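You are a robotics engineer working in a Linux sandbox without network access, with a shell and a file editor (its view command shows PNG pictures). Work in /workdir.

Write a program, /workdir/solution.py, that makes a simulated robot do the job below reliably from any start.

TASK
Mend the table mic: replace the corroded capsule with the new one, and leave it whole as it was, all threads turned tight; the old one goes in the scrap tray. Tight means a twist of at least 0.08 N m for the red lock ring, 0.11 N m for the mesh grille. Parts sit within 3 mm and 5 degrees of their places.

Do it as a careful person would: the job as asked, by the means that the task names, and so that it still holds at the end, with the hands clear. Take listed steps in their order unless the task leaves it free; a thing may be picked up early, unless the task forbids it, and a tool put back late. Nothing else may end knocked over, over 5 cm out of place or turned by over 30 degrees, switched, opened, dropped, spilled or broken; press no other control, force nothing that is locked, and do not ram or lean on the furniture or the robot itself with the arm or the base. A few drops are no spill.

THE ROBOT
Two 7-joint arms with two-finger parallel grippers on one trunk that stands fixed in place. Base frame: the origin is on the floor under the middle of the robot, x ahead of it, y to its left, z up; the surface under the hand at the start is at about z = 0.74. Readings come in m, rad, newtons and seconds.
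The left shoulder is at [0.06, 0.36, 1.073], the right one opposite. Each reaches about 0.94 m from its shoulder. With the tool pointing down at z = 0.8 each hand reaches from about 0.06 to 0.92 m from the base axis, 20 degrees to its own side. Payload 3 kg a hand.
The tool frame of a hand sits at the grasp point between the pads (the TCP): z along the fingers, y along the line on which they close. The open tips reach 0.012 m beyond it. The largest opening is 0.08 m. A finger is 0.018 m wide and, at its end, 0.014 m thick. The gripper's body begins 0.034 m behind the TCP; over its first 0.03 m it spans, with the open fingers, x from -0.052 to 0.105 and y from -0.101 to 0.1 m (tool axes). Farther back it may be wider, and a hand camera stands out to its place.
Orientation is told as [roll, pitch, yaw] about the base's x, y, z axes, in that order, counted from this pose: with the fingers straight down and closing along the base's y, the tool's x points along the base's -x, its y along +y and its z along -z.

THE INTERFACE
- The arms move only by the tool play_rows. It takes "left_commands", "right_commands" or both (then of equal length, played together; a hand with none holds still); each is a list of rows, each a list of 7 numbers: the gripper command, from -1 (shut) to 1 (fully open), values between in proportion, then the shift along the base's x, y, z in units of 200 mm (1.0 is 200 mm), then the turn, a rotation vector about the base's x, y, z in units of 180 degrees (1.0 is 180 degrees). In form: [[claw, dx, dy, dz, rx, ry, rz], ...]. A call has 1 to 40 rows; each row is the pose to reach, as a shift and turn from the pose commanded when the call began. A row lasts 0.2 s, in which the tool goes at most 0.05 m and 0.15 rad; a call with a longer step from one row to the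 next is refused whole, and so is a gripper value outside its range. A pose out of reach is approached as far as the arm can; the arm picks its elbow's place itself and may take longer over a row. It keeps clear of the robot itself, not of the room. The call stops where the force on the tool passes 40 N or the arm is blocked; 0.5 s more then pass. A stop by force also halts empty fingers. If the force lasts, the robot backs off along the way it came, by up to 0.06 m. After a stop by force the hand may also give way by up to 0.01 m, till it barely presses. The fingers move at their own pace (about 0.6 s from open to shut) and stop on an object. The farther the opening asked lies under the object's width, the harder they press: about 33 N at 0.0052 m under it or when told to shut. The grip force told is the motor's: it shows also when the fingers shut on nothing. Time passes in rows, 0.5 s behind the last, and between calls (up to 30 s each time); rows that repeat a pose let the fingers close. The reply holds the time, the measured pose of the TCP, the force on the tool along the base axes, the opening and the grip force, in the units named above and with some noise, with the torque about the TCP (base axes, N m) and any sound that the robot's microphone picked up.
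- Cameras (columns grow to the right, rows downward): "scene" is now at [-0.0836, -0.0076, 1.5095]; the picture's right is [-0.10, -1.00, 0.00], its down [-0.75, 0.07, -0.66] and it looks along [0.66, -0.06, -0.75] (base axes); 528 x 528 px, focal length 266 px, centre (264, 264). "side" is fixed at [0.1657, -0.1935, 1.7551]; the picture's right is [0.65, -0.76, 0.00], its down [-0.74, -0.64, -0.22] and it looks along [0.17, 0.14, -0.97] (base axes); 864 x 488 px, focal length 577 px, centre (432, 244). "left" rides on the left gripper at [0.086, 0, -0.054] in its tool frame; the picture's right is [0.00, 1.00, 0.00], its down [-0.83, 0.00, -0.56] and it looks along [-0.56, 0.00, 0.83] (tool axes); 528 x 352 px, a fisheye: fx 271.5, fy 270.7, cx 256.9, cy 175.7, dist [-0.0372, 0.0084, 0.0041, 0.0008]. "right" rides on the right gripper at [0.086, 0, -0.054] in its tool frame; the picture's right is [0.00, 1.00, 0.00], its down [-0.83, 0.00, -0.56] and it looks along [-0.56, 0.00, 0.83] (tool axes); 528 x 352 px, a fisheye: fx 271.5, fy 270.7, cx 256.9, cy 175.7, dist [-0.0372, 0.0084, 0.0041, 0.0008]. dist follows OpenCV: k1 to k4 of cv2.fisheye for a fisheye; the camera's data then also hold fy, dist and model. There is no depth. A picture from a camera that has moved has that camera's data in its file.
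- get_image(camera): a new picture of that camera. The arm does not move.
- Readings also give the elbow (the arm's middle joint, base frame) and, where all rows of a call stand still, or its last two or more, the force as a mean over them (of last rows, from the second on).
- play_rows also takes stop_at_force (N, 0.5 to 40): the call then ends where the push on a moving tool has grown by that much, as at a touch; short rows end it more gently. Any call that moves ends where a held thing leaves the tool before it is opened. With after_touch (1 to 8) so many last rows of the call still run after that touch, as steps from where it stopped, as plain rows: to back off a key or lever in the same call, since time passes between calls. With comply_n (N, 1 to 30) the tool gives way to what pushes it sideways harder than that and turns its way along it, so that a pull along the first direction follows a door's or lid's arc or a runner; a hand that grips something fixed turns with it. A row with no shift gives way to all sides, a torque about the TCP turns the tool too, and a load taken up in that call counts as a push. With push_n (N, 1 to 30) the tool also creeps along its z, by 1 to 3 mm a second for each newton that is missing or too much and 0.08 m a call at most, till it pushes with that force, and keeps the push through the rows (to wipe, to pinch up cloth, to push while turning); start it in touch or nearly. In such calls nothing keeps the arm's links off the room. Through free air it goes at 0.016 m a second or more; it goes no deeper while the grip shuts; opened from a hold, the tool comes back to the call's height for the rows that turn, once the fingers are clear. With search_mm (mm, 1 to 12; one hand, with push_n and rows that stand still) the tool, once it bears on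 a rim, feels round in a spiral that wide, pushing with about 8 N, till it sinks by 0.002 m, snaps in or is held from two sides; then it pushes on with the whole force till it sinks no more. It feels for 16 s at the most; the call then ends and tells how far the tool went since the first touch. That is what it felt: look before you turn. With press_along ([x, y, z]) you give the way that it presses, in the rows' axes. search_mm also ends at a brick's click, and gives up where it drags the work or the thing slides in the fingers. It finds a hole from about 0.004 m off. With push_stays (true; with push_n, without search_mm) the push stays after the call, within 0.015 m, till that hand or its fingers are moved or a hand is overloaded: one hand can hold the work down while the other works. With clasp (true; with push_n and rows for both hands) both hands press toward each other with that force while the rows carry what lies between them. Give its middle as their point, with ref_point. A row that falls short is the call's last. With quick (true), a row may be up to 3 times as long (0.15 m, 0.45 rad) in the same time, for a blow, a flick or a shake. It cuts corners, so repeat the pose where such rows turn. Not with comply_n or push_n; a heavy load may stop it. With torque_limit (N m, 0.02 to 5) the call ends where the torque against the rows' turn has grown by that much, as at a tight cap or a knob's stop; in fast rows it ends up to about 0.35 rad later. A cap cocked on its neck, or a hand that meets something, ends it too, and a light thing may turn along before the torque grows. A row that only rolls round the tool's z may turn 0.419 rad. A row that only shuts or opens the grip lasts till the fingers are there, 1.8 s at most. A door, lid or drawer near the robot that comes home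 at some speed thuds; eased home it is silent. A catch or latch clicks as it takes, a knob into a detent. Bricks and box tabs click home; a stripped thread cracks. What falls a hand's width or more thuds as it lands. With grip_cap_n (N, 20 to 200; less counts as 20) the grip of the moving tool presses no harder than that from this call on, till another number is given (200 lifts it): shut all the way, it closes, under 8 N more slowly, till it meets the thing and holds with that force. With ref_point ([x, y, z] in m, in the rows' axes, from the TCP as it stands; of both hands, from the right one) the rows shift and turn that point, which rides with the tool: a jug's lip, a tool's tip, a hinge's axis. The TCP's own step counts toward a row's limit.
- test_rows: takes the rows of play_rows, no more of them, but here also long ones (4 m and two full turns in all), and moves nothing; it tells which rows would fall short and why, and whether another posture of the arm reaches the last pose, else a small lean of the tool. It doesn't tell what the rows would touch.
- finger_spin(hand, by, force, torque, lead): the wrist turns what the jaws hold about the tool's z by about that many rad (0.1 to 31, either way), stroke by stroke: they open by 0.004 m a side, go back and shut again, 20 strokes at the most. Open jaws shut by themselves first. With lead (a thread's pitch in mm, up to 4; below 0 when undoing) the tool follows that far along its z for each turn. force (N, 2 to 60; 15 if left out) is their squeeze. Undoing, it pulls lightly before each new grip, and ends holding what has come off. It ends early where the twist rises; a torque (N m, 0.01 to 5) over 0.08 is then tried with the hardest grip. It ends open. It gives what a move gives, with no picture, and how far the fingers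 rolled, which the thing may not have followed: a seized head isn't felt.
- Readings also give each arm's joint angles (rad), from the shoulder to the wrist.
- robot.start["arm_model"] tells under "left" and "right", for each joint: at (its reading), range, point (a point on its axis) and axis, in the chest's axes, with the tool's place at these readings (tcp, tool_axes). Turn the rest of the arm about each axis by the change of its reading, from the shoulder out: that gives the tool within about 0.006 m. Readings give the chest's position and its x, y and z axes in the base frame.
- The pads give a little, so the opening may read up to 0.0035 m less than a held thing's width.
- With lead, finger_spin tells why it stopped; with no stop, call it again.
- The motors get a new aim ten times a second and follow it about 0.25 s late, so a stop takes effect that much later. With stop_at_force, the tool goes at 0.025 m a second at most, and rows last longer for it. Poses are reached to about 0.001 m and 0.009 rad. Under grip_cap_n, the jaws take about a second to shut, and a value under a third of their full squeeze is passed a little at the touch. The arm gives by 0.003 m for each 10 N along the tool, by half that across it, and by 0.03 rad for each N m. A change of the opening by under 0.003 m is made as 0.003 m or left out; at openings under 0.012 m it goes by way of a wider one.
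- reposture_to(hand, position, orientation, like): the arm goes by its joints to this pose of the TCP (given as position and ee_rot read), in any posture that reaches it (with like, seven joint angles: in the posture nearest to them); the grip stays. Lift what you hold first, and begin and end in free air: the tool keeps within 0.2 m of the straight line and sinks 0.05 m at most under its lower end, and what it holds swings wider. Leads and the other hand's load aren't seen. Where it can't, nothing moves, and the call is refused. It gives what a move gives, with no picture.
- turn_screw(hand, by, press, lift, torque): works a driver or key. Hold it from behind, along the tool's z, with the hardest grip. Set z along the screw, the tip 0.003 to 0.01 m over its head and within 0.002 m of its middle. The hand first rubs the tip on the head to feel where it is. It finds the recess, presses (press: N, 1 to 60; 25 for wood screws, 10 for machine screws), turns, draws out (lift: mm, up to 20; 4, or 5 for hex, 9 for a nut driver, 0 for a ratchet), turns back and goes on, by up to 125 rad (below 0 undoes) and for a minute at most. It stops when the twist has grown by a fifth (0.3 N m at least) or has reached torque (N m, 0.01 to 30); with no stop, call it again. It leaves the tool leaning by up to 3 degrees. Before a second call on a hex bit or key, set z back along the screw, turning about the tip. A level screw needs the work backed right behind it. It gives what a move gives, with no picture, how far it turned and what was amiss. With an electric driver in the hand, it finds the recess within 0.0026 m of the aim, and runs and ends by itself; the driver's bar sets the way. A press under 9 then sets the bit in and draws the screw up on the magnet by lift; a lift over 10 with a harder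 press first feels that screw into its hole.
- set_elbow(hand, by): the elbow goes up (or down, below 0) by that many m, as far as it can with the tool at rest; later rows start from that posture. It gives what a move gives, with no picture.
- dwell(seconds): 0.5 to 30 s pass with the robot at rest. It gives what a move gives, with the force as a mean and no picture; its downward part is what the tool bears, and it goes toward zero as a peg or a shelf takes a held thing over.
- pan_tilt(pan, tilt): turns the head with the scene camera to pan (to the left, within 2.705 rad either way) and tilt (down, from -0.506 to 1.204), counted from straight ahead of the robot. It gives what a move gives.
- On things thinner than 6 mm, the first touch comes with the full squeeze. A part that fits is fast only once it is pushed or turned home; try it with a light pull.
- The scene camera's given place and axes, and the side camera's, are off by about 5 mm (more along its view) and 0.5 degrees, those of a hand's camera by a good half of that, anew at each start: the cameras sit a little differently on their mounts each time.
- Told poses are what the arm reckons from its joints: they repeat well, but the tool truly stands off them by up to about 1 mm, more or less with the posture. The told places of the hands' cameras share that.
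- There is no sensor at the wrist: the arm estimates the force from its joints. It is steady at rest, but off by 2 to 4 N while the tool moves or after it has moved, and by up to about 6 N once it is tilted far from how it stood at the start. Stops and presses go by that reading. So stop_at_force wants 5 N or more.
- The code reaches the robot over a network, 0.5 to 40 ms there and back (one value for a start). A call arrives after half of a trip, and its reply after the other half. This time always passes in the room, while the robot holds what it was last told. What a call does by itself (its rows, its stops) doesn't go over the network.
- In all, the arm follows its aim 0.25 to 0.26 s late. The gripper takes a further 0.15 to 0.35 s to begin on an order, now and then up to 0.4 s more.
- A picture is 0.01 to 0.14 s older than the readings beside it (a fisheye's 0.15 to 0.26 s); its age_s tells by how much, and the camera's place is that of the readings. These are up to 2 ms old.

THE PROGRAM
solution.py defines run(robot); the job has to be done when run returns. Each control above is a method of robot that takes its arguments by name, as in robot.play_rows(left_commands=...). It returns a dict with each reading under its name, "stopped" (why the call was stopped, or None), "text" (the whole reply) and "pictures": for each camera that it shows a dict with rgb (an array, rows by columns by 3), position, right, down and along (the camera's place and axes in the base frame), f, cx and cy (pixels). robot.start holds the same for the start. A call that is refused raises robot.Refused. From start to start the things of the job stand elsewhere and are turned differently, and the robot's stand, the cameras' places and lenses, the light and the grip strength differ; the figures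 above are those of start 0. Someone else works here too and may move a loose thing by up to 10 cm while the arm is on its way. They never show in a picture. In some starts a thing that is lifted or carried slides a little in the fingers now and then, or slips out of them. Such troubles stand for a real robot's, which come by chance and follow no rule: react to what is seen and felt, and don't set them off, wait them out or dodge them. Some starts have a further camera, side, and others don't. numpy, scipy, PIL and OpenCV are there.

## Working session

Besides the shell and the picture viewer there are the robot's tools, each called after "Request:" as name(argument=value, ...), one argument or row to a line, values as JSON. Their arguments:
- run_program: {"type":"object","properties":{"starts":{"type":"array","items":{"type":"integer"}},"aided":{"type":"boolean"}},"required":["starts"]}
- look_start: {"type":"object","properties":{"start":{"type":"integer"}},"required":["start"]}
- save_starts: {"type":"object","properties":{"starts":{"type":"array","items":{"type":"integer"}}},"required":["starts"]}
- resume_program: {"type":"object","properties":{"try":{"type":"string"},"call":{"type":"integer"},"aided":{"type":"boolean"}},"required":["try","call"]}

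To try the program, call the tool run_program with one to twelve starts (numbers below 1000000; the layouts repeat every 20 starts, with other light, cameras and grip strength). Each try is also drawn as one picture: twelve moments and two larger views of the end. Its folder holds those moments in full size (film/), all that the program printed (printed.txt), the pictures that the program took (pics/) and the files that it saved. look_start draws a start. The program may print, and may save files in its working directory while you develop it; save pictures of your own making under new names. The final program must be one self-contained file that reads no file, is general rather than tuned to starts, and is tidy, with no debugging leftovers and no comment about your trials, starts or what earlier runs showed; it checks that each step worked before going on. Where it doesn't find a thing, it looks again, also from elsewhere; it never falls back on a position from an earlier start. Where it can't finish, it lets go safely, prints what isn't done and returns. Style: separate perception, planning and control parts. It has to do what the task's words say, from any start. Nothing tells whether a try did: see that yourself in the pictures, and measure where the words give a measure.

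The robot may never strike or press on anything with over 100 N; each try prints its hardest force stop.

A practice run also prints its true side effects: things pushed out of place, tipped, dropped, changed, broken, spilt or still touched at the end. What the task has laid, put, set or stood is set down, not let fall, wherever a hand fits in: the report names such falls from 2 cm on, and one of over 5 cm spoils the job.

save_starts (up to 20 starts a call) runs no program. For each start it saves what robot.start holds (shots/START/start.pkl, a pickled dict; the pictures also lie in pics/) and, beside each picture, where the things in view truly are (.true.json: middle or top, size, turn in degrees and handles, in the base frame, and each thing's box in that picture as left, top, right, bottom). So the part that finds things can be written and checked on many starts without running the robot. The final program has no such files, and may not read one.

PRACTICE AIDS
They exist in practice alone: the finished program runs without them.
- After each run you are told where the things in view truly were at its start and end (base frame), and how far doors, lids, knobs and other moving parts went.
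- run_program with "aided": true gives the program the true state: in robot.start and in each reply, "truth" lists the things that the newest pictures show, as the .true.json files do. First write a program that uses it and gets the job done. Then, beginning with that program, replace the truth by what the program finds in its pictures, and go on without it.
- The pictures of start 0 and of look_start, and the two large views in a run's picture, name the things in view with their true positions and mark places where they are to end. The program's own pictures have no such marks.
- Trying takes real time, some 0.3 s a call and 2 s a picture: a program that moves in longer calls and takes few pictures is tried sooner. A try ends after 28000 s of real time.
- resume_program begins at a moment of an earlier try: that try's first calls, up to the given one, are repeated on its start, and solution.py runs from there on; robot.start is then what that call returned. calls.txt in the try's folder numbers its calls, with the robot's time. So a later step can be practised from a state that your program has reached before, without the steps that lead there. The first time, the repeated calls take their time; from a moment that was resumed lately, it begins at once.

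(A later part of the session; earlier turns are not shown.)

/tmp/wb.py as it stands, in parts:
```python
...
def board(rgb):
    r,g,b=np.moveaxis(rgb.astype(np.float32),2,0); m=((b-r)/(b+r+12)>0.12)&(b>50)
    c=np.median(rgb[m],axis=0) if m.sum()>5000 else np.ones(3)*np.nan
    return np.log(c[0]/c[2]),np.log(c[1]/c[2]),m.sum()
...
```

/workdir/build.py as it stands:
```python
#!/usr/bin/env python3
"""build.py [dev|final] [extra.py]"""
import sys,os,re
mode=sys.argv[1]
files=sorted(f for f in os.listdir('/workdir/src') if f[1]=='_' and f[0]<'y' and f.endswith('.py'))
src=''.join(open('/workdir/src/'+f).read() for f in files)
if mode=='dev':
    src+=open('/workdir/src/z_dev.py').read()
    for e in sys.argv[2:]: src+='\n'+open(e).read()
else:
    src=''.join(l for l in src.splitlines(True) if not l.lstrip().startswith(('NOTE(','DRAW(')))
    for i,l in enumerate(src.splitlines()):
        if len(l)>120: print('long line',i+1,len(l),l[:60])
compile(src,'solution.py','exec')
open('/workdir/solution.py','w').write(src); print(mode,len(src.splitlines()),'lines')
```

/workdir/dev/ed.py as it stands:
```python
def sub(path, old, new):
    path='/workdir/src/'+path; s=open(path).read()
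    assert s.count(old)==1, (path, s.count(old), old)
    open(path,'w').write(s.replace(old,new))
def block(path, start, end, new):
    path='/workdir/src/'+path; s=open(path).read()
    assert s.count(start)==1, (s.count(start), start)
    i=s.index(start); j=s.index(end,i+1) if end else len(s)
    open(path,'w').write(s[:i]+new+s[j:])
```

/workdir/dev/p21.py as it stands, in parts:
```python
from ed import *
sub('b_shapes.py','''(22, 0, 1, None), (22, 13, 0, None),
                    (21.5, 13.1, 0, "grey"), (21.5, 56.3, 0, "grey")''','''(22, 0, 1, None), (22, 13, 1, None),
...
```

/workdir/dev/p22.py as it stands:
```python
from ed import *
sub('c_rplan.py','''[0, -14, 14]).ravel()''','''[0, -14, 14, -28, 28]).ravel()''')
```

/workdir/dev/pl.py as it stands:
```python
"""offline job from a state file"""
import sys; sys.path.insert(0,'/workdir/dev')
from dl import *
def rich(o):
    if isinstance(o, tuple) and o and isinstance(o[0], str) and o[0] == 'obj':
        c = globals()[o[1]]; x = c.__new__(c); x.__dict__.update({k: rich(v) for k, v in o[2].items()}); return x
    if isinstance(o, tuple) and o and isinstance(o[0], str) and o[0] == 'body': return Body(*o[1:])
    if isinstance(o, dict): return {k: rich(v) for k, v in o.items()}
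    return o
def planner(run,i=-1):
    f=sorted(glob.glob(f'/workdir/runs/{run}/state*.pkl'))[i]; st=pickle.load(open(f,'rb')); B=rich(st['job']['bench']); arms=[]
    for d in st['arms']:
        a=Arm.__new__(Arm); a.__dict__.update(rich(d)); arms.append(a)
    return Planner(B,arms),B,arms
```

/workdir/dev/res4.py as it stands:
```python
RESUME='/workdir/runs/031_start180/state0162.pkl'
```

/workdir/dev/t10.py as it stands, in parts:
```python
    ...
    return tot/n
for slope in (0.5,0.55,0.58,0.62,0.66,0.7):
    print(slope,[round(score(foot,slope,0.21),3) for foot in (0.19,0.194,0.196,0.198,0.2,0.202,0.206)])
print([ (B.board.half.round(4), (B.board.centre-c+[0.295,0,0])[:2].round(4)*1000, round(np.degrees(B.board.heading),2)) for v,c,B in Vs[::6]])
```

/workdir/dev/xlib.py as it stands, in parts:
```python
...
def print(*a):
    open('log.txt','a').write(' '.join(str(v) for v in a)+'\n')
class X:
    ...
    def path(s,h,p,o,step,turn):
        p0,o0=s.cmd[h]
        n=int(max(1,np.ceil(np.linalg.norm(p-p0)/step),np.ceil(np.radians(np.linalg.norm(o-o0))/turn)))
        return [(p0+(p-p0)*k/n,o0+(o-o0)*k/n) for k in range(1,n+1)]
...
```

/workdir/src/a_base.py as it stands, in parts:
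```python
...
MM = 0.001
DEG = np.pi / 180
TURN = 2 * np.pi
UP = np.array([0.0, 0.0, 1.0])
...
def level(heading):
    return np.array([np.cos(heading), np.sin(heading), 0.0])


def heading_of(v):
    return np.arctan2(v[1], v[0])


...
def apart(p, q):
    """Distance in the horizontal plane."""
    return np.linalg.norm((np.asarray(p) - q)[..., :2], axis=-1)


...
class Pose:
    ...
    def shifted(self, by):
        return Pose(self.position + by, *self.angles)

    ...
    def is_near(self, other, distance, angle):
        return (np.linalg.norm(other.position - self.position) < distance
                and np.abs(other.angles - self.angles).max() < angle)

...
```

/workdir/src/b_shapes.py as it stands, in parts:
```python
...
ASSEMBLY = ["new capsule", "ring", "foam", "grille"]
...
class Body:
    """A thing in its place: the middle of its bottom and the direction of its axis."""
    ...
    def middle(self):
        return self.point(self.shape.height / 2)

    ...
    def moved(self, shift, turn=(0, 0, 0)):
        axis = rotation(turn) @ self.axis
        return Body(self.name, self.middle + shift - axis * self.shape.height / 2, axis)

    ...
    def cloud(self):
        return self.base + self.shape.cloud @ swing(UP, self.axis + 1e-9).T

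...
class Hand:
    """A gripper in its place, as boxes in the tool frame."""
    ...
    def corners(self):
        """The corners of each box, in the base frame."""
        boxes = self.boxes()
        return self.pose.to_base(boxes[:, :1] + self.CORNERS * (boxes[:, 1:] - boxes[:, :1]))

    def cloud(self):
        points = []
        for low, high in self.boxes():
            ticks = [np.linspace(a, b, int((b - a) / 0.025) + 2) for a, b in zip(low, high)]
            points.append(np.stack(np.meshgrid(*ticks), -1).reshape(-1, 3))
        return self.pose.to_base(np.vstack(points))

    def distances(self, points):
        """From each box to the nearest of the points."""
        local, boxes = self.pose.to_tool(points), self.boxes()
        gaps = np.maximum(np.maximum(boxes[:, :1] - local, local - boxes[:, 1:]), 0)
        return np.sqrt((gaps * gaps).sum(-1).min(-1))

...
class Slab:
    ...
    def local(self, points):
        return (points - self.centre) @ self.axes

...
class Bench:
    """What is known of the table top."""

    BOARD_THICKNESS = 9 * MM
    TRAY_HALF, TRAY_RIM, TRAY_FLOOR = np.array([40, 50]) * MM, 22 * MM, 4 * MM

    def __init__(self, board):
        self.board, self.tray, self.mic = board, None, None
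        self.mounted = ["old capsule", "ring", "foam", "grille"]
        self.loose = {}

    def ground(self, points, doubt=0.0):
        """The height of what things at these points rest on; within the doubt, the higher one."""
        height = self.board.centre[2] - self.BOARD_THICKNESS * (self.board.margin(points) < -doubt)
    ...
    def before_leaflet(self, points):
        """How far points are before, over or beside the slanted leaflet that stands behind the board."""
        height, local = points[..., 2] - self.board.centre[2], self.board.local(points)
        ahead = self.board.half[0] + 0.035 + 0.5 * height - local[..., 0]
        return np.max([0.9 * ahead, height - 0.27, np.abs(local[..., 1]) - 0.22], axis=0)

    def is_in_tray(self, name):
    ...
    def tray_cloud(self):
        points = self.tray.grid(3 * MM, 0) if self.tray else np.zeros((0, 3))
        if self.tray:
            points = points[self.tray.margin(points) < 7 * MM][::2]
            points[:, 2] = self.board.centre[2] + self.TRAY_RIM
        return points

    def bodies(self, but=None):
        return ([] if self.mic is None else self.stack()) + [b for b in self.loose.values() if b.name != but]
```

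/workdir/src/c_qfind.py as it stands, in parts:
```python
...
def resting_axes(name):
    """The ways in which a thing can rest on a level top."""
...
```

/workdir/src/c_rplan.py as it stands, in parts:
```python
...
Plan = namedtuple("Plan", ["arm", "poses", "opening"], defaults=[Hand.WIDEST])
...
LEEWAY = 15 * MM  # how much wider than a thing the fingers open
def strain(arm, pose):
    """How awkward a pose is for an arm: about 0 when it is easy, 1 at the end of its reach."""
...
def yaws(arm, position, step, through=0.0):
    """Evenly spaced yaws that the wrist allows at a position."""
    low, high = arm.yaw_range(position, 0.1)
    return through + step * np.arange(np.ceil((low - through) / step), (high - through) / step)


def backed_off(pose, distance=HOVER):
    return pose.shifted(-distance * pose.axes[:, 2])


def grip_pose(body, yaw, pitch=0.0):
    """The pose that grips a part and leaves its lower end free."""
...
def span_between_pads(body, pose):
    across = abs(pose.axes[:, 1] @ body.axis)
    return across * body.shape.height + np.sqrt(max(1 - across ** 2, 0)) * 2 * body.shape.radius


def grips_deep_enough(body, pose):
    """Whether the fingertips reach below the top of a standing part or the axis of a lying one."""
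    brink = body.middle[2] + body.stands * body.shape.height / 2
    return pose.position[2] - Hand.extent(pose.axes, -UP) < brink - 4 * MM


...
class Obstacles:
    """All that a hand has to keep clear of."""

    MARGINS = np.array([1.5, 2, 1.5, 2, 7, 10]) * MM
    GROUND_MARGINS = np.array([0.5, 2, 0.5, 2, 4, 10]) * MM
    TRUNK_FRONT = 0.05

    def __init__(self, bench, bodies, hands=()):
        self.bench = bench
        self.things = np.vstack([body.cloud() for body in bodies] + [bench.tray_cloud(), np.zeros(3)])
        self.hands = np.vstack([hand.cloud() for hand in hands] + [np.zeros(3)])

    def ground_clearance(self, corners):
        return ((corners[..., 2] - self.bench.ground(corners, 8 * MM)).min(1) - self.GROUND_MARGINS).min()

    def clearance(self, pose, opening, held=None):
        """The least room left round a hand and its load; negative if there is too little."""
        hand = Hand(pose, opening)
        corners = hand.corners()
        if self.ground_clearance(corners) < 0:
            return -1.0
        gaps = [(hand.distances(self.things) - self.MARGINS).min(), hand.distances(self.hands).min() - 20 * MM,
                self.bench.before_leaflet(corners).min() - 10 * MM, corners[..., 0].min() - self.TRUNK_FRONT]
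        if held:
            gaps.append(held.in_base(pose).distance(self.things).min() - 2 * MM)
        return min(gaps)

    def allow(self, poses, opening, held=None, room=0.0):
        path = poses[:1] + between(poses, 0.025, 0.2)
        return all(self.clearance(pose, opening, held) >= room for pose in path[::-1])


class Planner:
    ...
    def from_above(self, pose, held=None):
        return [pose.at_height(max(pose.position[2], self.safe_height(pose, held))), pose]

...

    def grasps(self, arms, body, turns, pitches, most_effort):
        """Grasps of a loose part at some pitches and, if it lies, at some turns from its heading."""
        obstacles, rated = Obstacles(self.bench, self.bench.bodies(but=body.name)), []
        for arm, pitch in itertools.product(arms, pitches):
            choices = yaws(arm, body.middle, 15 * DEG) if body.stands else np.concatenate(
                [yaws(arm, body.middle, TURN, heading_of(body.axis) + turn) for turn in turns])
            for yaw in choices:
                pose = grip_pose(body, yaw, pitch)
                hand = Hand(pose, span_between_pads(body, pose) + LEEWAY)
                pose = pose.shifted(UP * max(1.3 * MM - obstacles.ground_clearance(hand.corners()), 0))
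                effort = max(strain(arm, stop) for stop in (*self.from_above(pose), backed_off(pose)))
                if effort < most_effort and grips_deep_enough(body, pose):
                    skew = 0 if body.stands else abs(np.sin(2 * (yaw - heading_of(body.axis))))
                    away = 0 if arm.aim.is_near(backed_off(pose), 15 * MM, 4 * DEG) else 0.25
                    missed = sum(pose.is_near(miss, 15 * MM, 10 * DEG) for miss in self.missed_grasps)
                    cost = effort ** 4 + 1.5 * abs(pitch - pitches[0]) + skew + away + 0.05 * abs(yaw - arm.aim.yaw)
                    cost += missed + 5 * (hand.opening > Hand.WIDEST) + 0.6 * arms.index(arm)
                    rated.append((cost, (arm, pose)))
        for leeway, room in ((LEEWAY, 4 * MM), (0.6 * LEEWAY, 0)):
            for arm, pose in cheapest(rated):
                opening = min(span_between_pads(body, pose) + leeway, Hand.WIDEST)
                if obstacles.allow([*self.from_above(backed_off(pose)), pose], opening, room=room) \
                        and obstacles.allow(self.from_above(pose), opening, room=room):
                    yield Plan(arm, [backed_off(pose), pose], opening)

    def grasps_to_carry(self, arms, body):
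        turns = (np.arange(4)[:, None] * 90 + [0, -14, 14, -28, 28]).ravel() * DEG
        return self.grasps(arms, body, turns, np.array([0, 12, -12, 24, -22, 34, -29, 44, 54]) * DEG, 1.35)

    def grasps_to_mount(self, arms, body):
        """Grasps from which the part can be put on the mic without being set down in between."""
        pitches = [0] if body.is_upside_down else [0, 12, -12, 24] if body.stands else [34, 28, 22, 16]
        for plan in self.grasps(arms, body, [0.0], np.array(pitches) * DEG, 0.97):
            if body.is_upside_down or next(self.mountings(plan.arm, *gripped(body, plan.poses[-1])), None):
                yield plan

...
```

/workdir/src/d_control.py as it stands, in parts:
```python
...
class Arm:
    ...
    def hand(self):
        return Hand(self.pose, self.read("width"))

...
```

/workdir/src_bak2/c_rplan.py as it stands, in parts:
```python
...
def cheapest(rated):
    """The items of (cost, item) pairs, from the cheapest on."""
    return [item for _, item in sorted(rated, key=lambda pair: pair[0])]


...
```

```bash
cd /workdir/dev; sed -i 's/for slope in (0.5,0.55,0.58,0.62,0.66,0.7)/for slope in (0.3,0.36,0.42,0.466,0.5,0.53,0.58)/; s/\[round(score(foot,slope,0.21),3)/[float(round(score(foot,slope,0.21),3))/; s/^print(\[ (B.board.half.*/print([(B.board.half*1000).round(0).tolist() for v,c,B in Vs[::12]])/' t10.py; python3 t10.py; grep -n "def find_board" -A32 ../src/c_qfind.py
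```

```text
92
0.3 [0.309, 0.449, 0.538, 0.617, 0.655, 0.656, 0.557]
0.36 [0.328, 0.472, 0.561, 0.641, 0.674, 0.669, 0.56]
0.42 [0.351, 0.497, 0.584, 0.659, 0.686, 0.675, 0.559]
0.466 [0.372, 0.515, 0.6, 0.671, 0.69, 0.673, 0.553]
0.5 [0.387, 0.528, 0.608, 0.673, 0.687, 0.668, 0.546]
0.53 [0.401, 0.535, 0.61, 0.672, 0.682, 0.658, 0.538]
0.58 [0.42, 0.539, 0.608, 0.661, 0.664, 0.641, 0.53]
[[153.0, 289.0], [147.0, 282.0], [148.0, 284.0], [153.0, 289.0], [152.0, 287.0], [153.0, 289.0], [153.0, 289.0], [152.0, 287.0]]
34:def find_board(view, height):
35-    slabs = find_slabs(view, "blue", np.array([0.55, 0.0, height]), 0.75, 3 * MM)
36-    return next((slab for slab in slabs if 0.12 < slab.half[0] < 0.2 and 0.24 < slab.half[1] < 0.36), None)
37-
38-
39-def find_tray(view, bench):
40-    for slab in find_slabs(view, "red", bench.board.centre + UP * bench.TRAY_RIM * 0.7, 0.45, 1.5 * MM):
41-        surplus = slab.half - bench.TRAY_HALF
42-        if (surplus > -4 * MM).all() and (surplus < 10 * MM).all() and bench.board.margin(slab.centre) > -0.12:
43-            return Slab(slab.centre, slab.heading, bench.TRAY_HALF)
44-    return None
45-
46-
47-def match_mic(view, bench, guesses, others, height_doubt):
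48-    """Fits the mic to a view from the best of some guesses; returns its place, its likeness and the edge share."""
49-    rated = []
50-    for guess in guesses:
51-        shifts = square(12 * MM, max(1.3 * view.pixel_size(guess), 0.7 * MM))
52-        mic, *parts = stack = bench.stack(guess)
53-        likeness = (view.likeness([mic], shifts, [*parts, *others]) + view.likeness(stack, shifts, others)) / 2
54-        rated.append((likeness.max(), guess + shifts[likeness.argmax()]))
55-    likeness, guess = max(rated, key=lambda pair: pair[0])
56-    x, share = fit(lambda x: [(view, bench.stack(guess + x), others)], [3 * MM, 3 * MM, height_doubt])
57-    NOTE("mic", likeness, share, x)
58-    return guess + x, likeness, share
59-
60-
61-def find_mic(view, bench, others=()):
62-    """The middle of the mic's foot, a dark disc on the blue board, or None."""
63-    cell = 2.5 * MM
64-    dark, places = top_view(view, "dark", bench.board.centre, 0.42, cell)
65-    blue, _ = top_view(view, "blue", bench.board.centre, 0.42, cell)
66-    radius = np.hypot(*np.mgrid[-28:29, -28:29]) * cell
```

```bash
cd /workdir; cp -r src src_bak7; cd dev; cat ed.py; cat > t11.py <<'E'
"""grasp coverage in the gap behind the board"""
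from pl import *
runs=[os.path.basename(r) for r in sorted(glob.glob('/workdir/runs/04[12]_*'))]
def state(run):
    for i in range(4,12):
        P,B,arms=planner(run,i)
        if B.mounted==['old capsule']: return P,B,arms
def one(seed):
    rng=np.random.default_rng(seed); run=runs[seed%len(runs)]
    P,B,arms=state(run)
    for a in arms: a.aim=a.home; a.held=None
    name=['old capsule','new capsule','ring','foam'][seed%4]
    B.mounted={'old capsule':[],'new capsule':[],'ring':ASSEMBLY[:1],'foam':ASSEMBLY[:2]}[name]
    for n in B.mounted+[name]: B.loose.pop(n,None)
    true=B.mic+[0.06,0.12,0]
    for _ in range(2000):
        p=true+np.r_[rng.uniform(0.155,0.2),rng.uniform(-0.2,0.1),0]
        axes=resting_axes(name); ax=axes[rng.integers(2,len(axes))] if rng.random()<0.7 or 'caps' in name else axes[rng.integers(2)]
        b=Body(name,p,ax); b=b.moved(UP*(0.74-b.lowest)); c=b.cloud()-true
        if (c[:,0]<0.2+0.466*(c[:,2]+0.009)).all() and ((c[:,0]>0.155)|(c[:,2]>0)).all(): break
    B.loose[name]=b
    p=next(P.grasps_to_carry(arms,b),None)
    return name,bool(p),round((b.middle-true)[0]*1000),round(heading_of(b.axis)/DEG),round(b.axis[2],1),p and (np.round(p.poses[-1].angles/DEG).tolist()),run
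if __name__=='__main__':
    from multiprocessing import Pool
    from collections import Counter
    with Pool(2) as p: R=p.map(one,range(160),4)
    print(sorted(Counter((r[0],r[1]) for r in R).items()))
    if len(sys.argv)>1:
        for r in sorted(R):
            if not r[1]: print(r[0][:5],r[2:5],end='; ')
E
time python3 t11.py
```

```text
def sub(path, old, new):
    path='/workdir/src/'+path; s=open(path).read()
    assert s.count(old)==1, (path, s.count(old), old)
    open(path,'w').write(s.replace(old,new))
def block(path, start, end, new):
    path='/workdir/src/'+path; s=open(path).read()
    assert s.count(start)==1, (s.count(start), start)
    i=s.index(start); j=s.index(end,i+1) if end else len(s)
    open(path,'w').write(s[:i]+new+s[j:])
[(('foam', False), 39), (('foam', True), 1), (('new capsule', False), 40), (('old capsule', False), 40), (('ring', False), 39), (('ring', True), 1)]
real	0m24.864s
user	0m48.718s
sys	0m0.064s
```

```bash
cd /workdir/dev; cat > p25.py <<'E'
from ed import *
sub('b_shapes.py','''        ahead = self.board.half[0] + 0.035 + 0.5 * height - local[..., 0]
        return np.max([0.9 * ahead, height - 0.27, np.abs(local[..., 1]) - 0.22], axis=0)
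''','''        ahead = (self.LEAFLET_FOOT - local[..., 0]) * np.cos(self.LEAFLET_LEAN) + height * np.sin(self.LEAFLET_LEAN)
        return np.max([ahead, height - 0.256, np.abs(local[..., 1]) - 0.21], axis=0)
''')
sub('b_shapes.py','''    BOARD_THICKNESS = 9 * MM
''','''    BOARD_THICKNESS = 9 * MM
    LEAFLET_FOOT, LEAFLET_LEAN = 204 * MM, 25 * DEG  # from the middle of the board, level with its top
''')
sub('c_rplan.py','''    TRUNK_FRONT = 0.05

    def __init__(self, bench, bodies, hands=()):
        self.bench = bench
''','''    LEAFLET_MARGIN, TRUNK_FRONT = 22 * MM, 0.05

    def __init__(self, bench, bodies, hands=(), leaflet_margin=LEAFLET_MARGIN):
        self.bench, self.leaflet_margin = bench, leaflet_margin
''')
sub('c_rplan.py','''        gaps = [(hand.distances(self.things) - self.MARGINS).min(), hand.distances(self.hands).min() - 20 * MM,
                self.bench.before_leaflet(corners).min() - 10 * MM, corners[..., 0].min() - self.TRUNK_FRONT]
''','''        gaps = [(hand.distances(self.things) - self.MARGINS).min(), hand.distances(self.hands).min() - 20 * MM,
                self.bench.before_leaflet(corners).min() - self.leaflet_margin,
                corners[..., 0].min() - self.TRUNK_FRONT]
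''')
sub('c_rplan.py','''    def grasps(self, arms, body, turns, pitches, most_effort):
        """Grasps of a loose part at some pitches and, if it lies, at some turns from its heading."""
        obstacles, rated = Obstacles(self.bench, self.bench.bodies(but=body.name)), []
''','''    def grasps(self, arms, body, turns, pitches, most_effort, **margin):
        """Grasps of a loose part at some pitches and, if it lies, at some turns from its heading."""
        obstacles, rated = Obstacles(self.bench, self.bench.bodies(but=body.name), **margin), []
''')
sub('c_rplan.py','''        turns = (np.arange(4)[:, None] * 90 + [0, -14, 14, -28, 28]).ravel() * DEG
        return self.grasps(arms, body, turns, np.array([0, 12, -12, 24, -22, 34, -29, 44, 54]) * DEG, 1.35)
''','''        """Any grasps; in the last resort, square to the leaflet and right up to it."""
        turns = (np.arange(4)[:, None] * 90 + [0, -14, 14, -28, 28]).ravel() * DEG
        yield from self.grasps(arms, body, turns, np.array([0, 12, -12, 24, -22, 34, -29, 44, 54]) * DEG, 1.35)
        square = self.bench.board.heading - heading_of(body.axis)
        yield from self.grasps(arms, body, [square], np.array([-18, -14]) * DEG, 1.35, leaflet_margin=0.0)
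''')
E
python3 p25.py; time python3 t11.py v
```

```text
[(('foam', False), 23), (('foam', True), 17), (('new capsule', False), 28), (('new capsule', True), 12), (('old capsule', False), 35), (('old capsule', True), 5), (('ring', False), 25), (('ring', True), 15)]
foam (173, -168, np.float64(0.0)); foam (173, -156, np.float64(0.0)); foam (173, 108, np.float64(0.0)); foam (174, -144, np.float64(0.0)); foam (175, -36, np.float64(0.0)); foam (176, -108, np.float64(0.0)); foam (176, 0, np.float64(-1.0)); foam (177, -132, np.float64(0.0)); foam (177, 0, np.float64(0.0)); foam (177, 0, np.float64(1.0)); foam (178, 144, np.float64(0.0)); foam (180, 96, np.float64(0.0)); foam (181, 0, np.float64(-1.0)); foam (181, 108, np.float64(0.0)); foam (183, 0, np.float64(-1.0)); foam (183, 48, np.float64(0.0)); foam (183, 96, np.float64(0.0)); foam (183, 96, np.float64(0.0)); foam (184, -48, np.float64(0.0)); foam (184, 84, np.float64(0.0)); foam (184, 108, np.float64(0.0)); foam (186, -72, np.float64(0.0)); foam (187, 84, np.float64(0.0)); new c (166, -84, np.float64(-0.1)); new c (170, -96, np.float64(-0.1)); new c (171, -36, np.float64(-0.1)); new c (173, 96, np.float64(-0.1)); new c (174, -120, np.float64(-0.1)); new c (174, -36, np.float64(-0.1)); new c (175, -108, np.float64(-0.1)); new c (175, -96, np.float64(-0.1)); new c (177, -168, np.float64(-0.1)); new c (177, -144, np.float64(-0.1)); new c (178, 168, np.float64(-0.1)); new c (178, 168, np.float64(-0.1)); new c (180, -12, np.float64(-0.1)); new c (181, 60, np.float64(-0.1)); new c (181, 120, np.float64(-0.1)); new c (181, 156, np.float64(-0.1)); new c (181, 168, np.float64(-0.1)); new c (182, -12, np.float64(-0.1)); new c (183, -72, np.float64(-0.1)); new c (184, 12, np.float64(-0.1)); new c (185, -84, np.float64(-0.1)); new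 c (185, 60, np.float64(-0.1)); new c (185, 72, np.float64(-0.1)); new c (188, -108, np.float64(-0.1)); new c (188, 120, np.float64(-0.1)); new c (190, 96, np.float64(-0.1)); new c (191, -96, np.float64(-0.1)); new c (192, 96, np.float64(-0.1)); old c (168, -72, np.float64(-0.1)); old c (169, 84, np.float64(-0.1)); old c (171, 84, np.float64(-0.1)); old c (172, -84, np.float64(-0.1)); old c (173, 48, np.float64(-0.1)); old c (174, 120, np.float64(-0.1)); old c (175, 60, np.float64(-0.1)); old c (176, -120, np.float64(-0.1)); old c (176, -48, np.float64(-0.1)); old c (176, 0, np.float64(-0.1)); old c (176, 24, np.float64(-0.1)); old c (176, 48, np.float64(-0.1)); old c (177, -60, np.float64(-0.1)); old c (177, -48, np.float64(-0.1)); old c (177, 156, np.float64(-0.1)); old c (179, -24, np.float64(-0.1)); old c (180, -96, np.float64(-0.1)); old c (181, -156, np.float64(-0.1)); old c (181, 108, np.float64(-0.1)); old c (181, 132, np.float64(-0.1)); old c (182, -48, np.float64(-0.1)); old c (182, 12, np.float64(-0.1)); old c (183, -156, np.float64(-0.1)); old c (183, -96, np.float64(-0.1)); old c (184, 36, np.float64(-0.1)); old c (185, -144, np.float64(-0.1)); old c (185, -84, np.float64(-0.1)); old c (186, 96, np.float64(-0.1)); old c (187, -60, np.float64(-0.1)); old c (188, 72, np.float64(-0.1)); old c (188, 108, np.float64(-0.1)); old c (189, 72, np.float64(-0.1)); old c (189, 96, np.float64(-0.1)); old c (190, -108, np.float64(-0.1)); old c (193, 84, np.float64(-0.1)); ring (162, 0, np.float64(0.0)); ring (170, -24, np.float64(0.0)); ring (170, 108, np.float64(0.0)); ring (171, -144, np.float64(0.0)); ring (171, 108, np.float64(0.0)); ring (172, -12, np.float64(0.0)); ring (174, -108, np.float64(0.0)); ring (174, -84, np.float64(0.0)); ring (176, -144, np.float64(0.0));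 ring (176, -132, np.float64(0.0)); ring (177, -120, np.float64(0.0)); ring (177, 60, np.float64(0.0)); ring (180, -24, np.float64(0.0)); ring (180, -12, np.float64(0.0)); ring (182, -156, np.float64(0.0)); ring (182, -48, np.float64(0.0)); ring (182, 0, np.float64(-1.0)); ring (182, 0, np.float64(1.0)); ring (183, -72, np.float64(0.0)); ring (183, 48, np.float64(0.0)); ring (184, -156, np.float64(0.0)); ring (185, 48, np.float64(0.0)); ring (188, 24, np.float64(0.0)); ring (188, 36, np.float64(0.0)); ring (190, 0, np.float64(0.0)); 
real	0m26.137s
user	0m51.012s
sys	0m0.068s
```

```bash
cd /workdir/dev; cat > p26.py <<'E'
from ed import *
sub('c_rplan.py','''        """Any grasps; in the last resort, square to the leaflet and right up to it."""
''','''        """Any grasps; in the last resort, square to the leaflet, right up to it and a little off the part's middle."""
''')
sub('c_rplan.py','''        square = self.bench.board.heading - heading_of(body.axis)
        yield from self.grasps(arms, body, [square], np.array([-18, -14]) * DEG, 1.35, leaflet_margin=0.0)
''','''        ahead = self.bench.board.heading
        for offset in np.array([0, -3.5, 3.5, -7, 7]) * MM:
            yield from self.grasps(arms, body.moved(offset * level(ahead)), [ahead - heading_of(body.axis)],
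                                   np.array([-17, -14]) * DEG, 1.35, leaflet_margin=0.0)
''')
E
python3 p26.py; sed -i 's/round(b.axis\[2\],1)/float(round(b.axis[2],1))/' t11.py;  time python3 t11.py v
```

```text
[(('foam', False), 21), (('foam', True), 19), (('new capsule', False), 26), (('new capsule', True), 14), (('old capsule', False), 31), (('old capsule', True), 9), (('ring', False), 23), (('ring', True), 17)]
foam (173, -168, 0.0); foam (173, -156, 0.0); foam (173, 108, 0.0); foam (174, -144, 0.0); foam (175, -36, 0.0); foam (176, -108, 0.0); foam (176, 0, -1.0); foam (177, -132, 0.0); foam (177, 0, 0.0); foam (177, 0, 1.0); foam (178, 144, 0.0); foam (180, 96, 0.0); foam (181, 0, -1.0); foam (181, 108, 0.0); foam (183, 0, -1.0); foam (183, 48, 0.0); foam (183, 96, 0.0); foam (184, -48, 0.0); foam (184, 84, 0.0); foam (184, 108, 0.0); foam (186, -72, 0.0); new c (166, -84, -0.1); new c (170, -96, -0.1); new c (171, -36, -0.1); new c (173, 96, -0.1); new c (174, -120, -0.1); new c (174, -36, -0.1); new c (175, -108, -0.1); new c (175, -96, -0.1); new c (177, -168, -0.1); new c (177, -144, -0.1); new c (178, 168, -0.1); new c (178, 168, -0.1); new c (180, -12, -0.1); new c (181, 60, -0.1); new c (181, 120, -0.1); new c (181, 156, -0.1); new c (181, 168, -0.1); new c (183, -72, -0.1); new c (184, 12, -0.1); new c (185, -84, -0.1); new c (185, 60, -0.1); new c (185, 72, -0.1); new c (188, -108, -0.1); new c (188, 120, -0.1); new c (191, -96, -0.1); new c (192, 96, -0.1); old c (168, -72, -0.1); old c (169, 84, -0.1); old c (171, 84, -0.1); old c (172, -84, -0.1); old c (173, 48, -0.1); old c (174, 120, -0.1); old c (175, 60, -0.1); old c (176, -48, -0.1); old c (176, 0, -0.1); old c (176, 24, -0.1); old c (177, -48, -0.1); old c (177, 156, -0.1); old c (179, -24, -0.1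); old c (180, -96, -0.1); old c (181, -156, -0.1); old c (181, 108, -0.1); old c (182, -48, -0.1); old c (182, 12, -0.1); old c (183, -156, -0.1); old c (183, -96, -0.1); old c (184, 36, -0.1); old c (185, -144, -0.1); old c (185, -84, -0.1); old c (186, 96, -0.1); old c (187, -60, -0.1); old c (188, 72, -0.1); old c (188, 108, -0.1); old c (189, 72, -0.1); old c (189, 96, -0.1); old c (190, -108, -0.1); old c (193, 84, -0.1); ring (162, 0, 0.0); ring (170, -24, 0.0); ring (170, 108, 0.0); ring (171, -144, 0.0); ring (171, 108, 0.0); ring (172, -12, 0.0); ring (174, -108, 0.0); ring (174, -84, 0.0); ring (176, -144, 0.0); ring (176, -132, 0.0); ring (177, -120, 0.0); ring (177, 60, 0.0); ring (180, -24, 0.0); ring (180, -12, 0.0); ring (182, -156, 0.0); ring (182, -48, 0.0); ring (182, 0, -1.0); ring (182, 0, 1.0); ring (183, -72, 0.0); ring (184, -156, 0.0); ring (185, 48, 0.0); ring (188, 24, 0.0); ring (190, 0, 0.0); 
real	0m30.153s
user	0m57.959s
sys	0m0.092s
```

```bash
cd /workdir/dev; cat > t12.py <<'E'
import t11
from pl import *
from collections import Counter
def why(seed):
    rng=np.random.default_rng(seed); run=t11.runs[seed%len(t11.runs)]
    P,B,arms=t11.state(run)
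    for a in arms: a.aim=a.home; a.held=None
    name=['old capsule','new capsule','ring','foam'][seed%4]
    B.mounted={'old capsule':[],'new capsule':[],'ring':ASSEMBLY[:1],'foam':ASSEMBLY[:2]}[name]
    for n in B.mounted+[name]: B.loose.pop(n,None)
    true=B.mic+[0.06,0.12,0]
    for _ in range(2000):
        p=true+np.r_[rng.uniform(0.155,0.2),rng.uniform(-0.2,0.1),0]
        axes=resting_axes(name); ax=axes[rng.integers(2,len(axes))] if rng.random()<0.7 or 'caps' in name else axes[rng.integers(2)]
        b=Body(name,p,ax); b=b.moved(UP*(0.74-b.lowest)); c=b.cloud()-true
        if (c[:,0]<0.2+0.466*(c[:,2]+0.009)).all() and ((c[:,0]>0.155)|(c[:,2]>0)).all(): break
    B.loose[name]=b
    if next(P.grasps_to_carry(arms,b),None): return None
    ob=Obstacles(B,B.bodies(but=name),leaflet_margin=0); best=None
    for off in (0,-7,7,-3.5,3.5):
      for pitch in (-17,-14):
        bb=b.moved(np.array([off*MM,0,0])); pose=grip_pose(bb,0.0,pitch*DEG); op=span_between_pads(bb,pose)+0.6*LEEWAY
        pose=pose.shifted(UP*max(1.3*MM-ob.ground_clearance(Hand(pose,op+0.4*LEEWAY).corners()),0)); h=Hand(pose,op)
        r=[]
        if min(max(strain(a,s) for s in (*P.from_above(pose),backed_off(pose))) for a in arms)>1.35: r.append('reach')
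        if not grips_deep_enough(bb,pose): r.append('deep')
        if B.before_leaflet(h.corners()).min()<0: r.append('leaf')
        for n,o in list(B.loose.items()):
            if n!=name and (h.distances(o.cloud())-ob.MARGINS).min()<0: r.append(n)
        if (h.distances(B.tray_cloud())-ob.MARGINS).min()<0: r.append('tray')
        if best is None or len(r)<len(best): best=r
    return tuple(best)
if __name__=='__main__':
    from multiprocessing import Pool
    with Pool(2) as p: R=p.map(why,range(160),4)
    print(Counter(R).most_common())
E
python3 t12.py
```

```text
[(None, 59), (('grille',), 57), (('grille', 'tray'), 23), (('new capsule',), 7), (('tray',), 7), (('nest',), 2), (('foam',), 2), ((), 1), (('new capsule', 'grille'), 1), (('leaf',), 1)]
```

```bash
cd /workdir; echo "RESUME='/workdir/runs/042_start2009/state0199.pkl'" > dev/res4.py; python3 build.py dev dev/res4.py
```

```text
dev 2224 lines
```

Request:
resume_program(
  try="runs/042_start2009",
  call=199,
  aided=true,
)

```text
start 2009: the program ran to its end; ended at 786 s after 282 calls; force stops 0; side effects: none; picture: runs/043_start2009/film.png
truly, at the start (base frame, m): new capsule middle [0.618, -0.199, 0.76], turned -32.0 degrees; mesh grille middle [0.47, -0.045, 0.868], turned -90.0 degrees; scrap tray top [0.625, 0.285, 0.753], turned -90.0 degrees; blue project board middle [0.53, 0.075, 0.75], turned -90.0 degrees; table mic middle [0.47, -0.045, 0.8], turned -90.0 degrees; scrap tray middle [0.625, 0.285, 0.76], turned -90.0 degrees
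truly, at the end (base frame, m): new capsule middle [0.472, -0.047, 0.86], turned -150.0 degrees; mesh grille middle [0.472, -0.047, 0.868], turned -46.0 degrees; corroded capsule middle [0.627, 0.283, 0.771], turned -89.0 degrees; scrap tray top [0.625, 0.285, 0.753], turned -90.0 degrees
truly, parts that move: cooler swing button slides from 0 (shut) to 1 (open) mm: -0 at the start, -0 to -0 on the way, -0 at the end; seventh cooler louvre turns from 0 (shut) to 35 (open) degrees: 0 at the start, 0 to 0 on the way, 0 at the end; cooler cool button slides from 0 (shut) to 1 (open) mm: -0 at the start, -0 to -0 on the way, -0 at the end; sixth cooler louvre turns from 0 (shut) to 35 (open) degrees: 0 at the start, 0 to 0 on the way, 0 at the end
Setback: the new capsule had to be moved for a better grip
Setback: the fingers did not close on the ring
The ring is tight at 0.45 N m.
The grille is tight at 0.37 N m.
The mic is mended.
```

```bash
cd /workdir; cut -c1-200 runs/043_start2009/log.txt | sed -n 1,48p; grep -n -B14 -A22 "did not close on the ring" runs/043_start2009/log.txt | cut -c1-200
```

```text
===== put_on ['new capsule']
#201 336.9 l 21 [0.4208, 0.5115, 1.0929] [0.1, -0.1, 0.0] F [-0.37, -0.26, 0.37] Tz -0.09 w 0.0797 g 0.1   
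#202 338.9 l 0 [0.4199, 0.5102, 1.0932] [0.2, -0.3, 0.1] F [-0.8, -0.2, 0.6] Tz -0.04 w 0.0797 g 0.1 {'hand': 'left', 'position': [0.4201, 0.5101, 1.0931], 'orientation': [0.0, 0.0, 0.0], 'like': [-0.
#204 343.9 r 21 [0.6973, -0.0462, 0.8085] [0.0, -17.1, 0.0] F [1.97, 0.31, 0.72] Tz 0.14 w 0.08 g 0.0   
#205 345.0 r 1 [0.6973, -0.0462, 0.8085] [0.0, -17.1, 0.0] F [2.17, 0.63, 0.39] Tz 0.13 w 0.045 g 0.0   
#206 pic x036 right 
      T new capsule [0.71, -0.043, 0.751] yaw 64.0 tilt 98
      T mesh grille [0.583, 0.11, 0.783] yaw -44.0 tilt 0
      T corroded capsule [0.627, 0.283, 0.771] yaw -89.0 tilt 0
      T table mic [0.471, -0.046, 0.8] yaw -89.0 tilt 0
      T scrap tray [0.625, 0.285, 0.76] yaw -90.0 tilt 0
new capsule [(2.1, [0.9, -0.5, -0.1]), (2.1, [0.9, -0.5, -0.1]), (2.1, [0.9, -0.5, -0.1])]
new capsule [(2.1, [0.9, -0.5, -0.1]), (2.1, [0.9, -0.5, -0.1]), (2.1, [0.9, -0.5, -0.1])]
#208 347.1 r 3 [0.6973, -0.0462, 0.8085] [0.0, -17.1, 0.0] F [2.18, 0.63, 0.42] Tz 0.13 w 0.045 g 0.1   
#209 349.8 r 11 [0.7124, -0.0467, 0.7557] [0.0, -17.1, 0.0] F [2.3, -0.4, 0.9] Tz 0.18 w 0.045 g 0.0 {'stop_at_force': 7.0}  
#210 351.4 r 1 [0.7124, -0.0468, 0.7555] [0.0, -17.1, 0.0] F [2.2, -0.27, 1.12] Tz 0.19 w 0.0156 g 43.1   
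#211 353.5 r 8 [0.7121, -0.0465, 0.8896] [0.0, -16.7, 0.0] F [1.0, 2.5, -1.1] Tz 0.03 w 0.0156 g 43.0   
#213 358.7 r 19 [0.5273, -0.1679, 0.8909] [120.0, -17.0, 0.0] F [1.65, 1.3, 1.63] Tz 0.2 w 0.0156 g 43.1   
#214 pic x037 right 
      T yellow foam liner [0.53, 0.313, 0.764] yaw -88.0 tilt 0
      T new capsule [0.532, -0.175, 0.887] yaw -148.0 tilt 95
      T red lock ring [0.451, 0.212, 0.756] yaw -11.0 tilt 0
nest [(2.3, [0.0, 0.0, 1.0]), (2.3, [0.0, 0.0, 1.0])]
grille [(1.2, [0.0, 0.0, 1.0]), (1.2, [0.0, 0.0, 1.0]), (1.2, [0.0, 0.0, 1.0])]
#215 test_rows every row is in reach cpu 1.8
#216 361.7 r 3 [0.5274, -0.1681, 0.8909] [120.0, -17.0, 0.0] F [2.55, 1.91, 1.59] Tz 0.2 w 0.0156 g 43.5   
#217 363.2 r 5 [0.5268, -0.1677, 0.791] [120.0, -17.0, 0.0] F [0.8, 1.4, 1.5] Tz 0.26 w 0.0156 g 43.0   
#218 367.0 r 26 [0.5273, -0.1678, 0.7639] [120.0, -17.0, 0.0] F [0.1, 1.3, 2.2] Tz 0.25 w 0.0156 g 43.1 {'stop_at_force': 7.0} ["stopped in row 17 (right hand): the force on the tool changed by as muc
#219 368.2 r 16 [0.5274, -0.1679, 0.7639] [120.0, -17.0, 0.0] F [0.1, 1.7, 2.2] Tz 0.13 w 0.0156 g 43.0 {'stop_at_force': 7.0} ["stopped in row 3 (right hand): the force on the tool changed by as much
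#220 369.4 r 1 [0.5274, -0.1679, 0.7639] [120.0, -17.0, 0.0] F [0.11, 1.64, 1.27] Tz 0.15 w 0.0306 g 0.0   
#221 371.1 r 6 [0.5354, -0.1823, 0.8165] [120.0, -17.0, 0.0] F [1.65, 1.0, 2.38] Tz 0.11 w 0.0306 g 0.1   
#222 pic x038 right 
      T new capsule [0.533, -0.174, 0.76] yaw -148.0 tilt 98
new capsule [(1.7, [-0.5, 0.8, -0.2])]
!!!!! the new capsule had to be moved for a better grip
#223 372.5 r 1 [0.5354, -0.1823, 0.8165] [120.0, -17.0, 0.0] F [1.92, 0.67, 2.85] Tz 0.13 w 0.0456 g 0.1   
#225 373.9 r 4 [0.5428, -0.196, 0.869] [120.0, -17.0, -0.1] F [1.0, 1.8, 0.8] Tz 0.11 w 0.0456 g 0.0   
#227 378.8 r 22 [0.4206, -0.5095, 1.0932] [0.1, -0.1, 0.2] F [1.76, 0.4, 0.51] Tz 0.24 w 0.0456 g 0.1   
#228 380.1 r 1 [0.4206, -0.5095, 1.0932] [0.1, -0.2, 0.2] F [1.99, 0.38, 0.31] Tz 0.25 w 0.0796 g 0.0   
===== put_on ['new capsule']
#229 386.4 r 0 [0.4204, -0.5098, 1.0933] [-0.2, 0.1, -0.2] F [-0.2, -0.1, 0.1] Tz 0.18 w 0.0796 g 0.1 {'hand': 'right', 'position': [0.4201, -0.5099, 1.0931], 'orientation': [0.0, 0.0, 0.0], 'like': [
#231 391.1 r 21 [0.5175, -0.1506, 0.8158] [121.3, 22.0, 0.3] F [1.51, 0.18, 0.76] Tz 0.04 w 0.0796 g 0.1   
#232 392.7 r 1 [0.5175, -0.1507, 0.8159] [121.3, 22.0, 0.3] F [1.43, -0.43, 1.07] Tz 0.04 w 0.0376 g 0.0   
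#233 pic x039 right 
nest [(1.8, [0.0, 0.0, 1.0]), (1.8, [0.0, 0.0, 1.0])]
new capsule [(1.8, [-0.5, 0.9, -0.2]), (2.0, [-0.5, 0.9, -0.1])]
new capsule [(1.8, [-0.5, 0.9, -0.2]), (2.0, [-0.5, 0.9, -0.1])]
#235 394.5 r 3 [0.5175, -0.1506, 0.8158] [120.8, 22.0, 0.3] F [2.64, 0.26, 1.5] Tz -0.04 w 0.0376 g 0.0   
99-#273 456.4 l 6 [0.4719, -0.0466, 0.9194] [0.1, 0.1, 0.0] F [0.4, 0.0, 0.2] Tz -0.03 w 0.0 g 32.9   
100-===== put_on ['ring']
101-#275 459.7 l 13 [0.4518, 0.2123, 0.8183] [0.0, 0.0, -0.1] F [0.31, -0.88, -0.41] Tz 0.04 w 0.0 g 33.5   
102-#276 460.8 l 1 [0.4518, 0.2121, 0.8178] [0.0, 0.0, -0.1] F [0.01, -0.83, 0.1] Tz -0.01 w 0.0475 g 0.1   
103-#277 pic x046 left 
104-      T new capsule [0.471, -0.046, 0.86] yaw -145.0 tilt 0
105-foam [(0.7, [-0.0, 0.0, 1.0])]
106-ring [(2.3, [-0.0, -0.0, 1.0]), (2.2, [0.0, 0.0, 1.0])]
107-ring [(2.3, [-0.0, -0.0, 1.0]), (2.2, [0.0, 0.0, 1.0])]
108-#278 test_rows every row is in reach cpu 1.2
109-#279 463.1 l 3 [0.4528, 0.2125, 0.8176] [0.0, 0.0, -0.2] F [-0.12, -0.65, 0.78] Tz -0.03 w 0.0475 g 0.1   
110-#280 465.8 l 11 [0.4527, 0.2119, 0.7632] [0.0, 0.0, -0.2] F [-1.2, -0.8, 0.4] Tz 0.02 w 0.0475 g 0.0 {'stop_at_force': 7.0}  
111-#281 467.1 l 1 [0.4526, 0.2119, 0.7632] [0.0, 0.0, -0.2] F [-1.11, -0.85, 0.31] Tz 0.01 w 0.0 g 33.1   
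112-#282 468.4 l 1 [0.4526, 0.2119, 0.7632] [0.0, 0.0, -0.2] F [-1.1, -0.84, 0.3] Tz 0.02 w 0.0474 g 0.0   
113:!!!!! the fingers did not close on the ring
114-#283 469.6 l 1 [0.4526, 0.2119, 0.7632] [0.0, 0.0, -0.2] F [-1.1, -0.83, 0.29] Tz 0.02 w 0.0624 g 0.0   
115-#285 470.9 l 4 [0.4524, 0.2124, 0.8183] [0.0, -0.1, -0.2] F [0.2, -0.2, -0.6] Tz -0.09 w 0.0624 g 0.1   
116-#287 474.8 l 17 [0.4211, 0.5113, 1.0931] [-0.2, -0.2, 0.0] F [-0.77, -0.65, 0.82] Tz -0.03 w 0.0624 g 0.1   
117-#288 475.9 l 1 [0.4211, 0.5113, 1.0931] [-0.2, -0.2, 0.0] F [-0.59, -1.05, 0.67] Tz -0.03 w 0.08 g 0.0   
118-===== search ['ring']
119-#290 479.1 l 13 [0.4666, 0.2117, 0.9148] [-0.4, 19.9, -0.2] F [-0.86, -0.66, 0.69] Tz 0.0 w 0.08 g 0.1   
120-#291 pic x047 left 
121-      T red lock ring [0.534, 0.246, 0.756] yaw -8.0 tilt 0
122-ring [(1.1, [0.0, 0.0, -1.0]), (2.2, [0.0, 0.0, 1.0])]
123-ring [(1.1, [0.0, 0.0, -1.0]), (2.2, [0.0, 0.0, 1.0])]
124-#293 483.5 l 16 [0.534, 0.2604, 0.9142] [91.4, 20.1, -0.2] F [-1.13, -0.88, 0.07] Tz -0.05 w 0.08 g 0.0   
125-#294 pic x048 left 
126-grille [(0.4, [0.0, 0.0, 1.0]), (0.5, [-0.9, -0.4, 0.0]), (0.4, [-0.9, -0.5, -0.0]), (0.4, [0.0, 0.0, 1.0]), (0.4, [0.0, 0.0, 1.0])]
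127-foam [(1.6, [-0.0, 0.0, 1.0]), (1.7, [0.0, 0.0, 1.0])]
128-old capsule [(2.0, [0.0, 0.0, 1.0]), (2.0, [0.0, 0.0, 1.0])]
129-ring [(2.4, [0.0, 0.0, 1.0]), (2.4, [0.0, 0.0, 1.0])]
130-ring [(1.2, [0.0, 0.0, -1.0]), (2.4, [0.0, 0.0, 1.0])]
131-===== put_on ['ring']
132-#295 test_rows every row is in reach cpu 1.9
133-#296 488.9 l 15 [0.5342, 0.246, 0.8179] [30.2, 0.0, 0.2] F [0.01, -0.22, -0.21] Tz -0.06 w 0.08 g 0.0   
134-#297 490.1 l 1 [0.5342, 0.246, 0.8179] [30.2, 0.0, 0.2] F [-0.04, -0.14, 0.1] Tz -0.07 w 0.048 g 0.1   
135-#298 pic x049 left 
```

```bash
cd /workdir/dev; cat > t13.py <<'E'
"""grasp coverage near the mic"""
from pl import *
import t11
def one(seed):
    rng=np.random.default_rng(seed); run=t11.runs[seed%len(t11.runs)]
    P,B,arms=t11.state(run)
    for a in arms: a.aim=a.home; a.held=None
    name=['old capsule','new capsule','ring','foam'][seed%4]
    B.mounted={'old capsule':[],'new capsule':[],'ring':ASSEMBLY[:1],'foam':ASSEMBLY[:2]}[name]
    for n in B.mounted+[name]: B.loose.pop(n,None)
    cap='caps' in name
    r=rng.uniform(0.062 if cap else 0.037,0.075); ang=rng.uniform(0,TURN)
    axes=resting_axes(name); ax=axes[rng.integers(2,len(axes))] if cap or (r>0.065 and rng.random()<0.5) else axes[rng.integers(2)]
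    b=Body(name,B.mic,ax); b=b.moved((B.mic+r*level(ang)-b.middle)*[1,1,0]); b=b.moved(UP*(B.ground(b.middle)-b.lowest))
    B.loose={k:v for k,v in B.loose.items() if apart(v.middle,b.middle)>0.19}
    B.loose[name]=b
    import time; t=time.process_time()
    p=next(P.grasps_to_carry(arms,b),None)
    return name,bool(p),round(r*1000),round(ang/DEG),time.process_time()-t
if __name__=='__main__':
    from multiprocessing import Pool
    from collections import Counter
    with Pool(2) as p: R=p.map(one,range(160),4)
    print(sorted(Counter((r[0],r[1]) for r in R).items()),'cpu',max(r[4] for r in R))
    for lo in range(35,75,5): 
        x=[r[1] for r in R if lo<=r[2]<lo+5]; print(lo,sum(x),len(x),end=' | ')
E
python3 t13.py; echo
cat > p27.py <<'E'
from ed import *
block('c_rplan.py','    def grasps(self, arms, body','    def grasps_to_mount','''    def grasps(self, arms, body, turns, pitches, most_effort, offsets=(0.0,), **margin):
        """Grasps of a loose part at some pitches and offsets and, if it lies, at some turns from its heading."""
        obstacles, rated = Obstacles(self.bench, self.bench.bodies(but=body.name), **margin), []
        for arm, pitch, offset in itertools.product(arms, pitches, offsets):
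            choices = yaws(arm, body.middle, 15 * DEG) if body.stands else np.concatenate(
                [yaws(arm, body.middle, TURN, heading_of(body.axis) + turn) for turn in turns])
            for yaw in choices:
                pose = grip_pose(body, yaw, pitch).shifted(offset * level(yaw))
                hand = Hand(pose, span_between_pads(body, pose) + LEEWAY)
                pose = pose.shifted(UP * max(1.3 * MM - obstacles.ground_clearance(hand.corners()), 0))
                effort = max(strain(arm, stop) for stop in (*self.from_above(pose), backed_off(pose)))
                if effort < most_effort and grips_deep_enough(body, pose):
                    skew = 0 if body.stands else abs(np.sin(2 * (yaw - heading_of(body.axis))))
                    away = 0 if arm.aim.is_near(backed_off(pose), 15 * MM, 4 * DEG) else 0.25
                    missed = sum(pose.is_near(miss, 15 * MM, 10 * DEG) for miss in self.missed_grasps)
                    cost = effort ** 4 + 1.5 * abs(pitch - pitches[0]) + skew + away + 0.05 * abs(yaw - arm.aim.yaw)
                    cost += missed + 5 * (hand.opening > Hand.WIDEST) + 0.6 * arms.index(arm) + 0.1 * abs(offset) / MM
                    rated.append((cost, (arm, pose)))
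        for leeway, room in ((LEEWAY, 4 * MM), (0.6 * LEEWAY, 0)):
            for arm, pose in cheapest(rated):
                opening = min(span_between_pads(body, pose) + leeway, Hand.WIDEST)
                if obstacles.allow([*self.from_above(backed_off(pose)), pose], opening, room=room) \\
                        and obstacles.allow(self.from_above(pose), opening, room=room):
                    yield Plan(arm, [backed_off(pose), pose], opening)

    def grasps_to_carry(self, arms, body):
        """Any grasps; in the last resort off the part's middle, and if need be right up to the leaflet."""
        turns = (np.arange(4)[:, None] * 90 + [0, -14, 14, -28, 28]).ravel() * DEG
        yield from self.grasps(arms, body, turns, np.array([0, 12, -12, 24, -22, 34, -29, 44, 54]) * DEG, 1.35)
        turns = np.arange(24) * 15 * DEG + self.bench.board.heading - heading_of(body.axis)
        yield from self.grasps(arms, body, turns, np.array([-17, -14, -25, -33]) * DEG, 1.35,
                               np.array([0, -4, -7, 6]) * MM, leaflet_margin=0.0)

''')
E
python3 p27.py; python3 t13.py; echo; python3 t11.py
```

```text
[(('foam', False), 7), (('foam', True), 33), (('new capsule', False), 3), (('new capsule', True), 37), (('old capsule', False), 2), (('old capsule', True), 38), (('ring', False), 18), (('ring', True), 22)] cpu 1.410345424
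35 0 5 | 40 2 4 | 45 5 11 | 50 7 11 | 55 8 13 | 60 20 26 | 65 29 30 | 70 55 56 | 
[(('foam', False), 4), (('foam', True), 36), (('new capsule', True), 40), (('old capsule', True), 40), (('ring', False), 13), (('ring', True), 27)] cpu 1.7512775779999998
35 0 5 | 40 2 4 | 45 6 11 | 50 8 11 | 55 11 13 | 60 26 26 | 65 30 30 | 70 56 56 | 
[(('foam', False), 19), (('foam', True), 21), (('new capsule', False), 26), (('new capsule', True), 14), (('old capsule', False), 31), (('old capsule', True), 9), (('ring', False), 21), (('ring', True), 19)]
```

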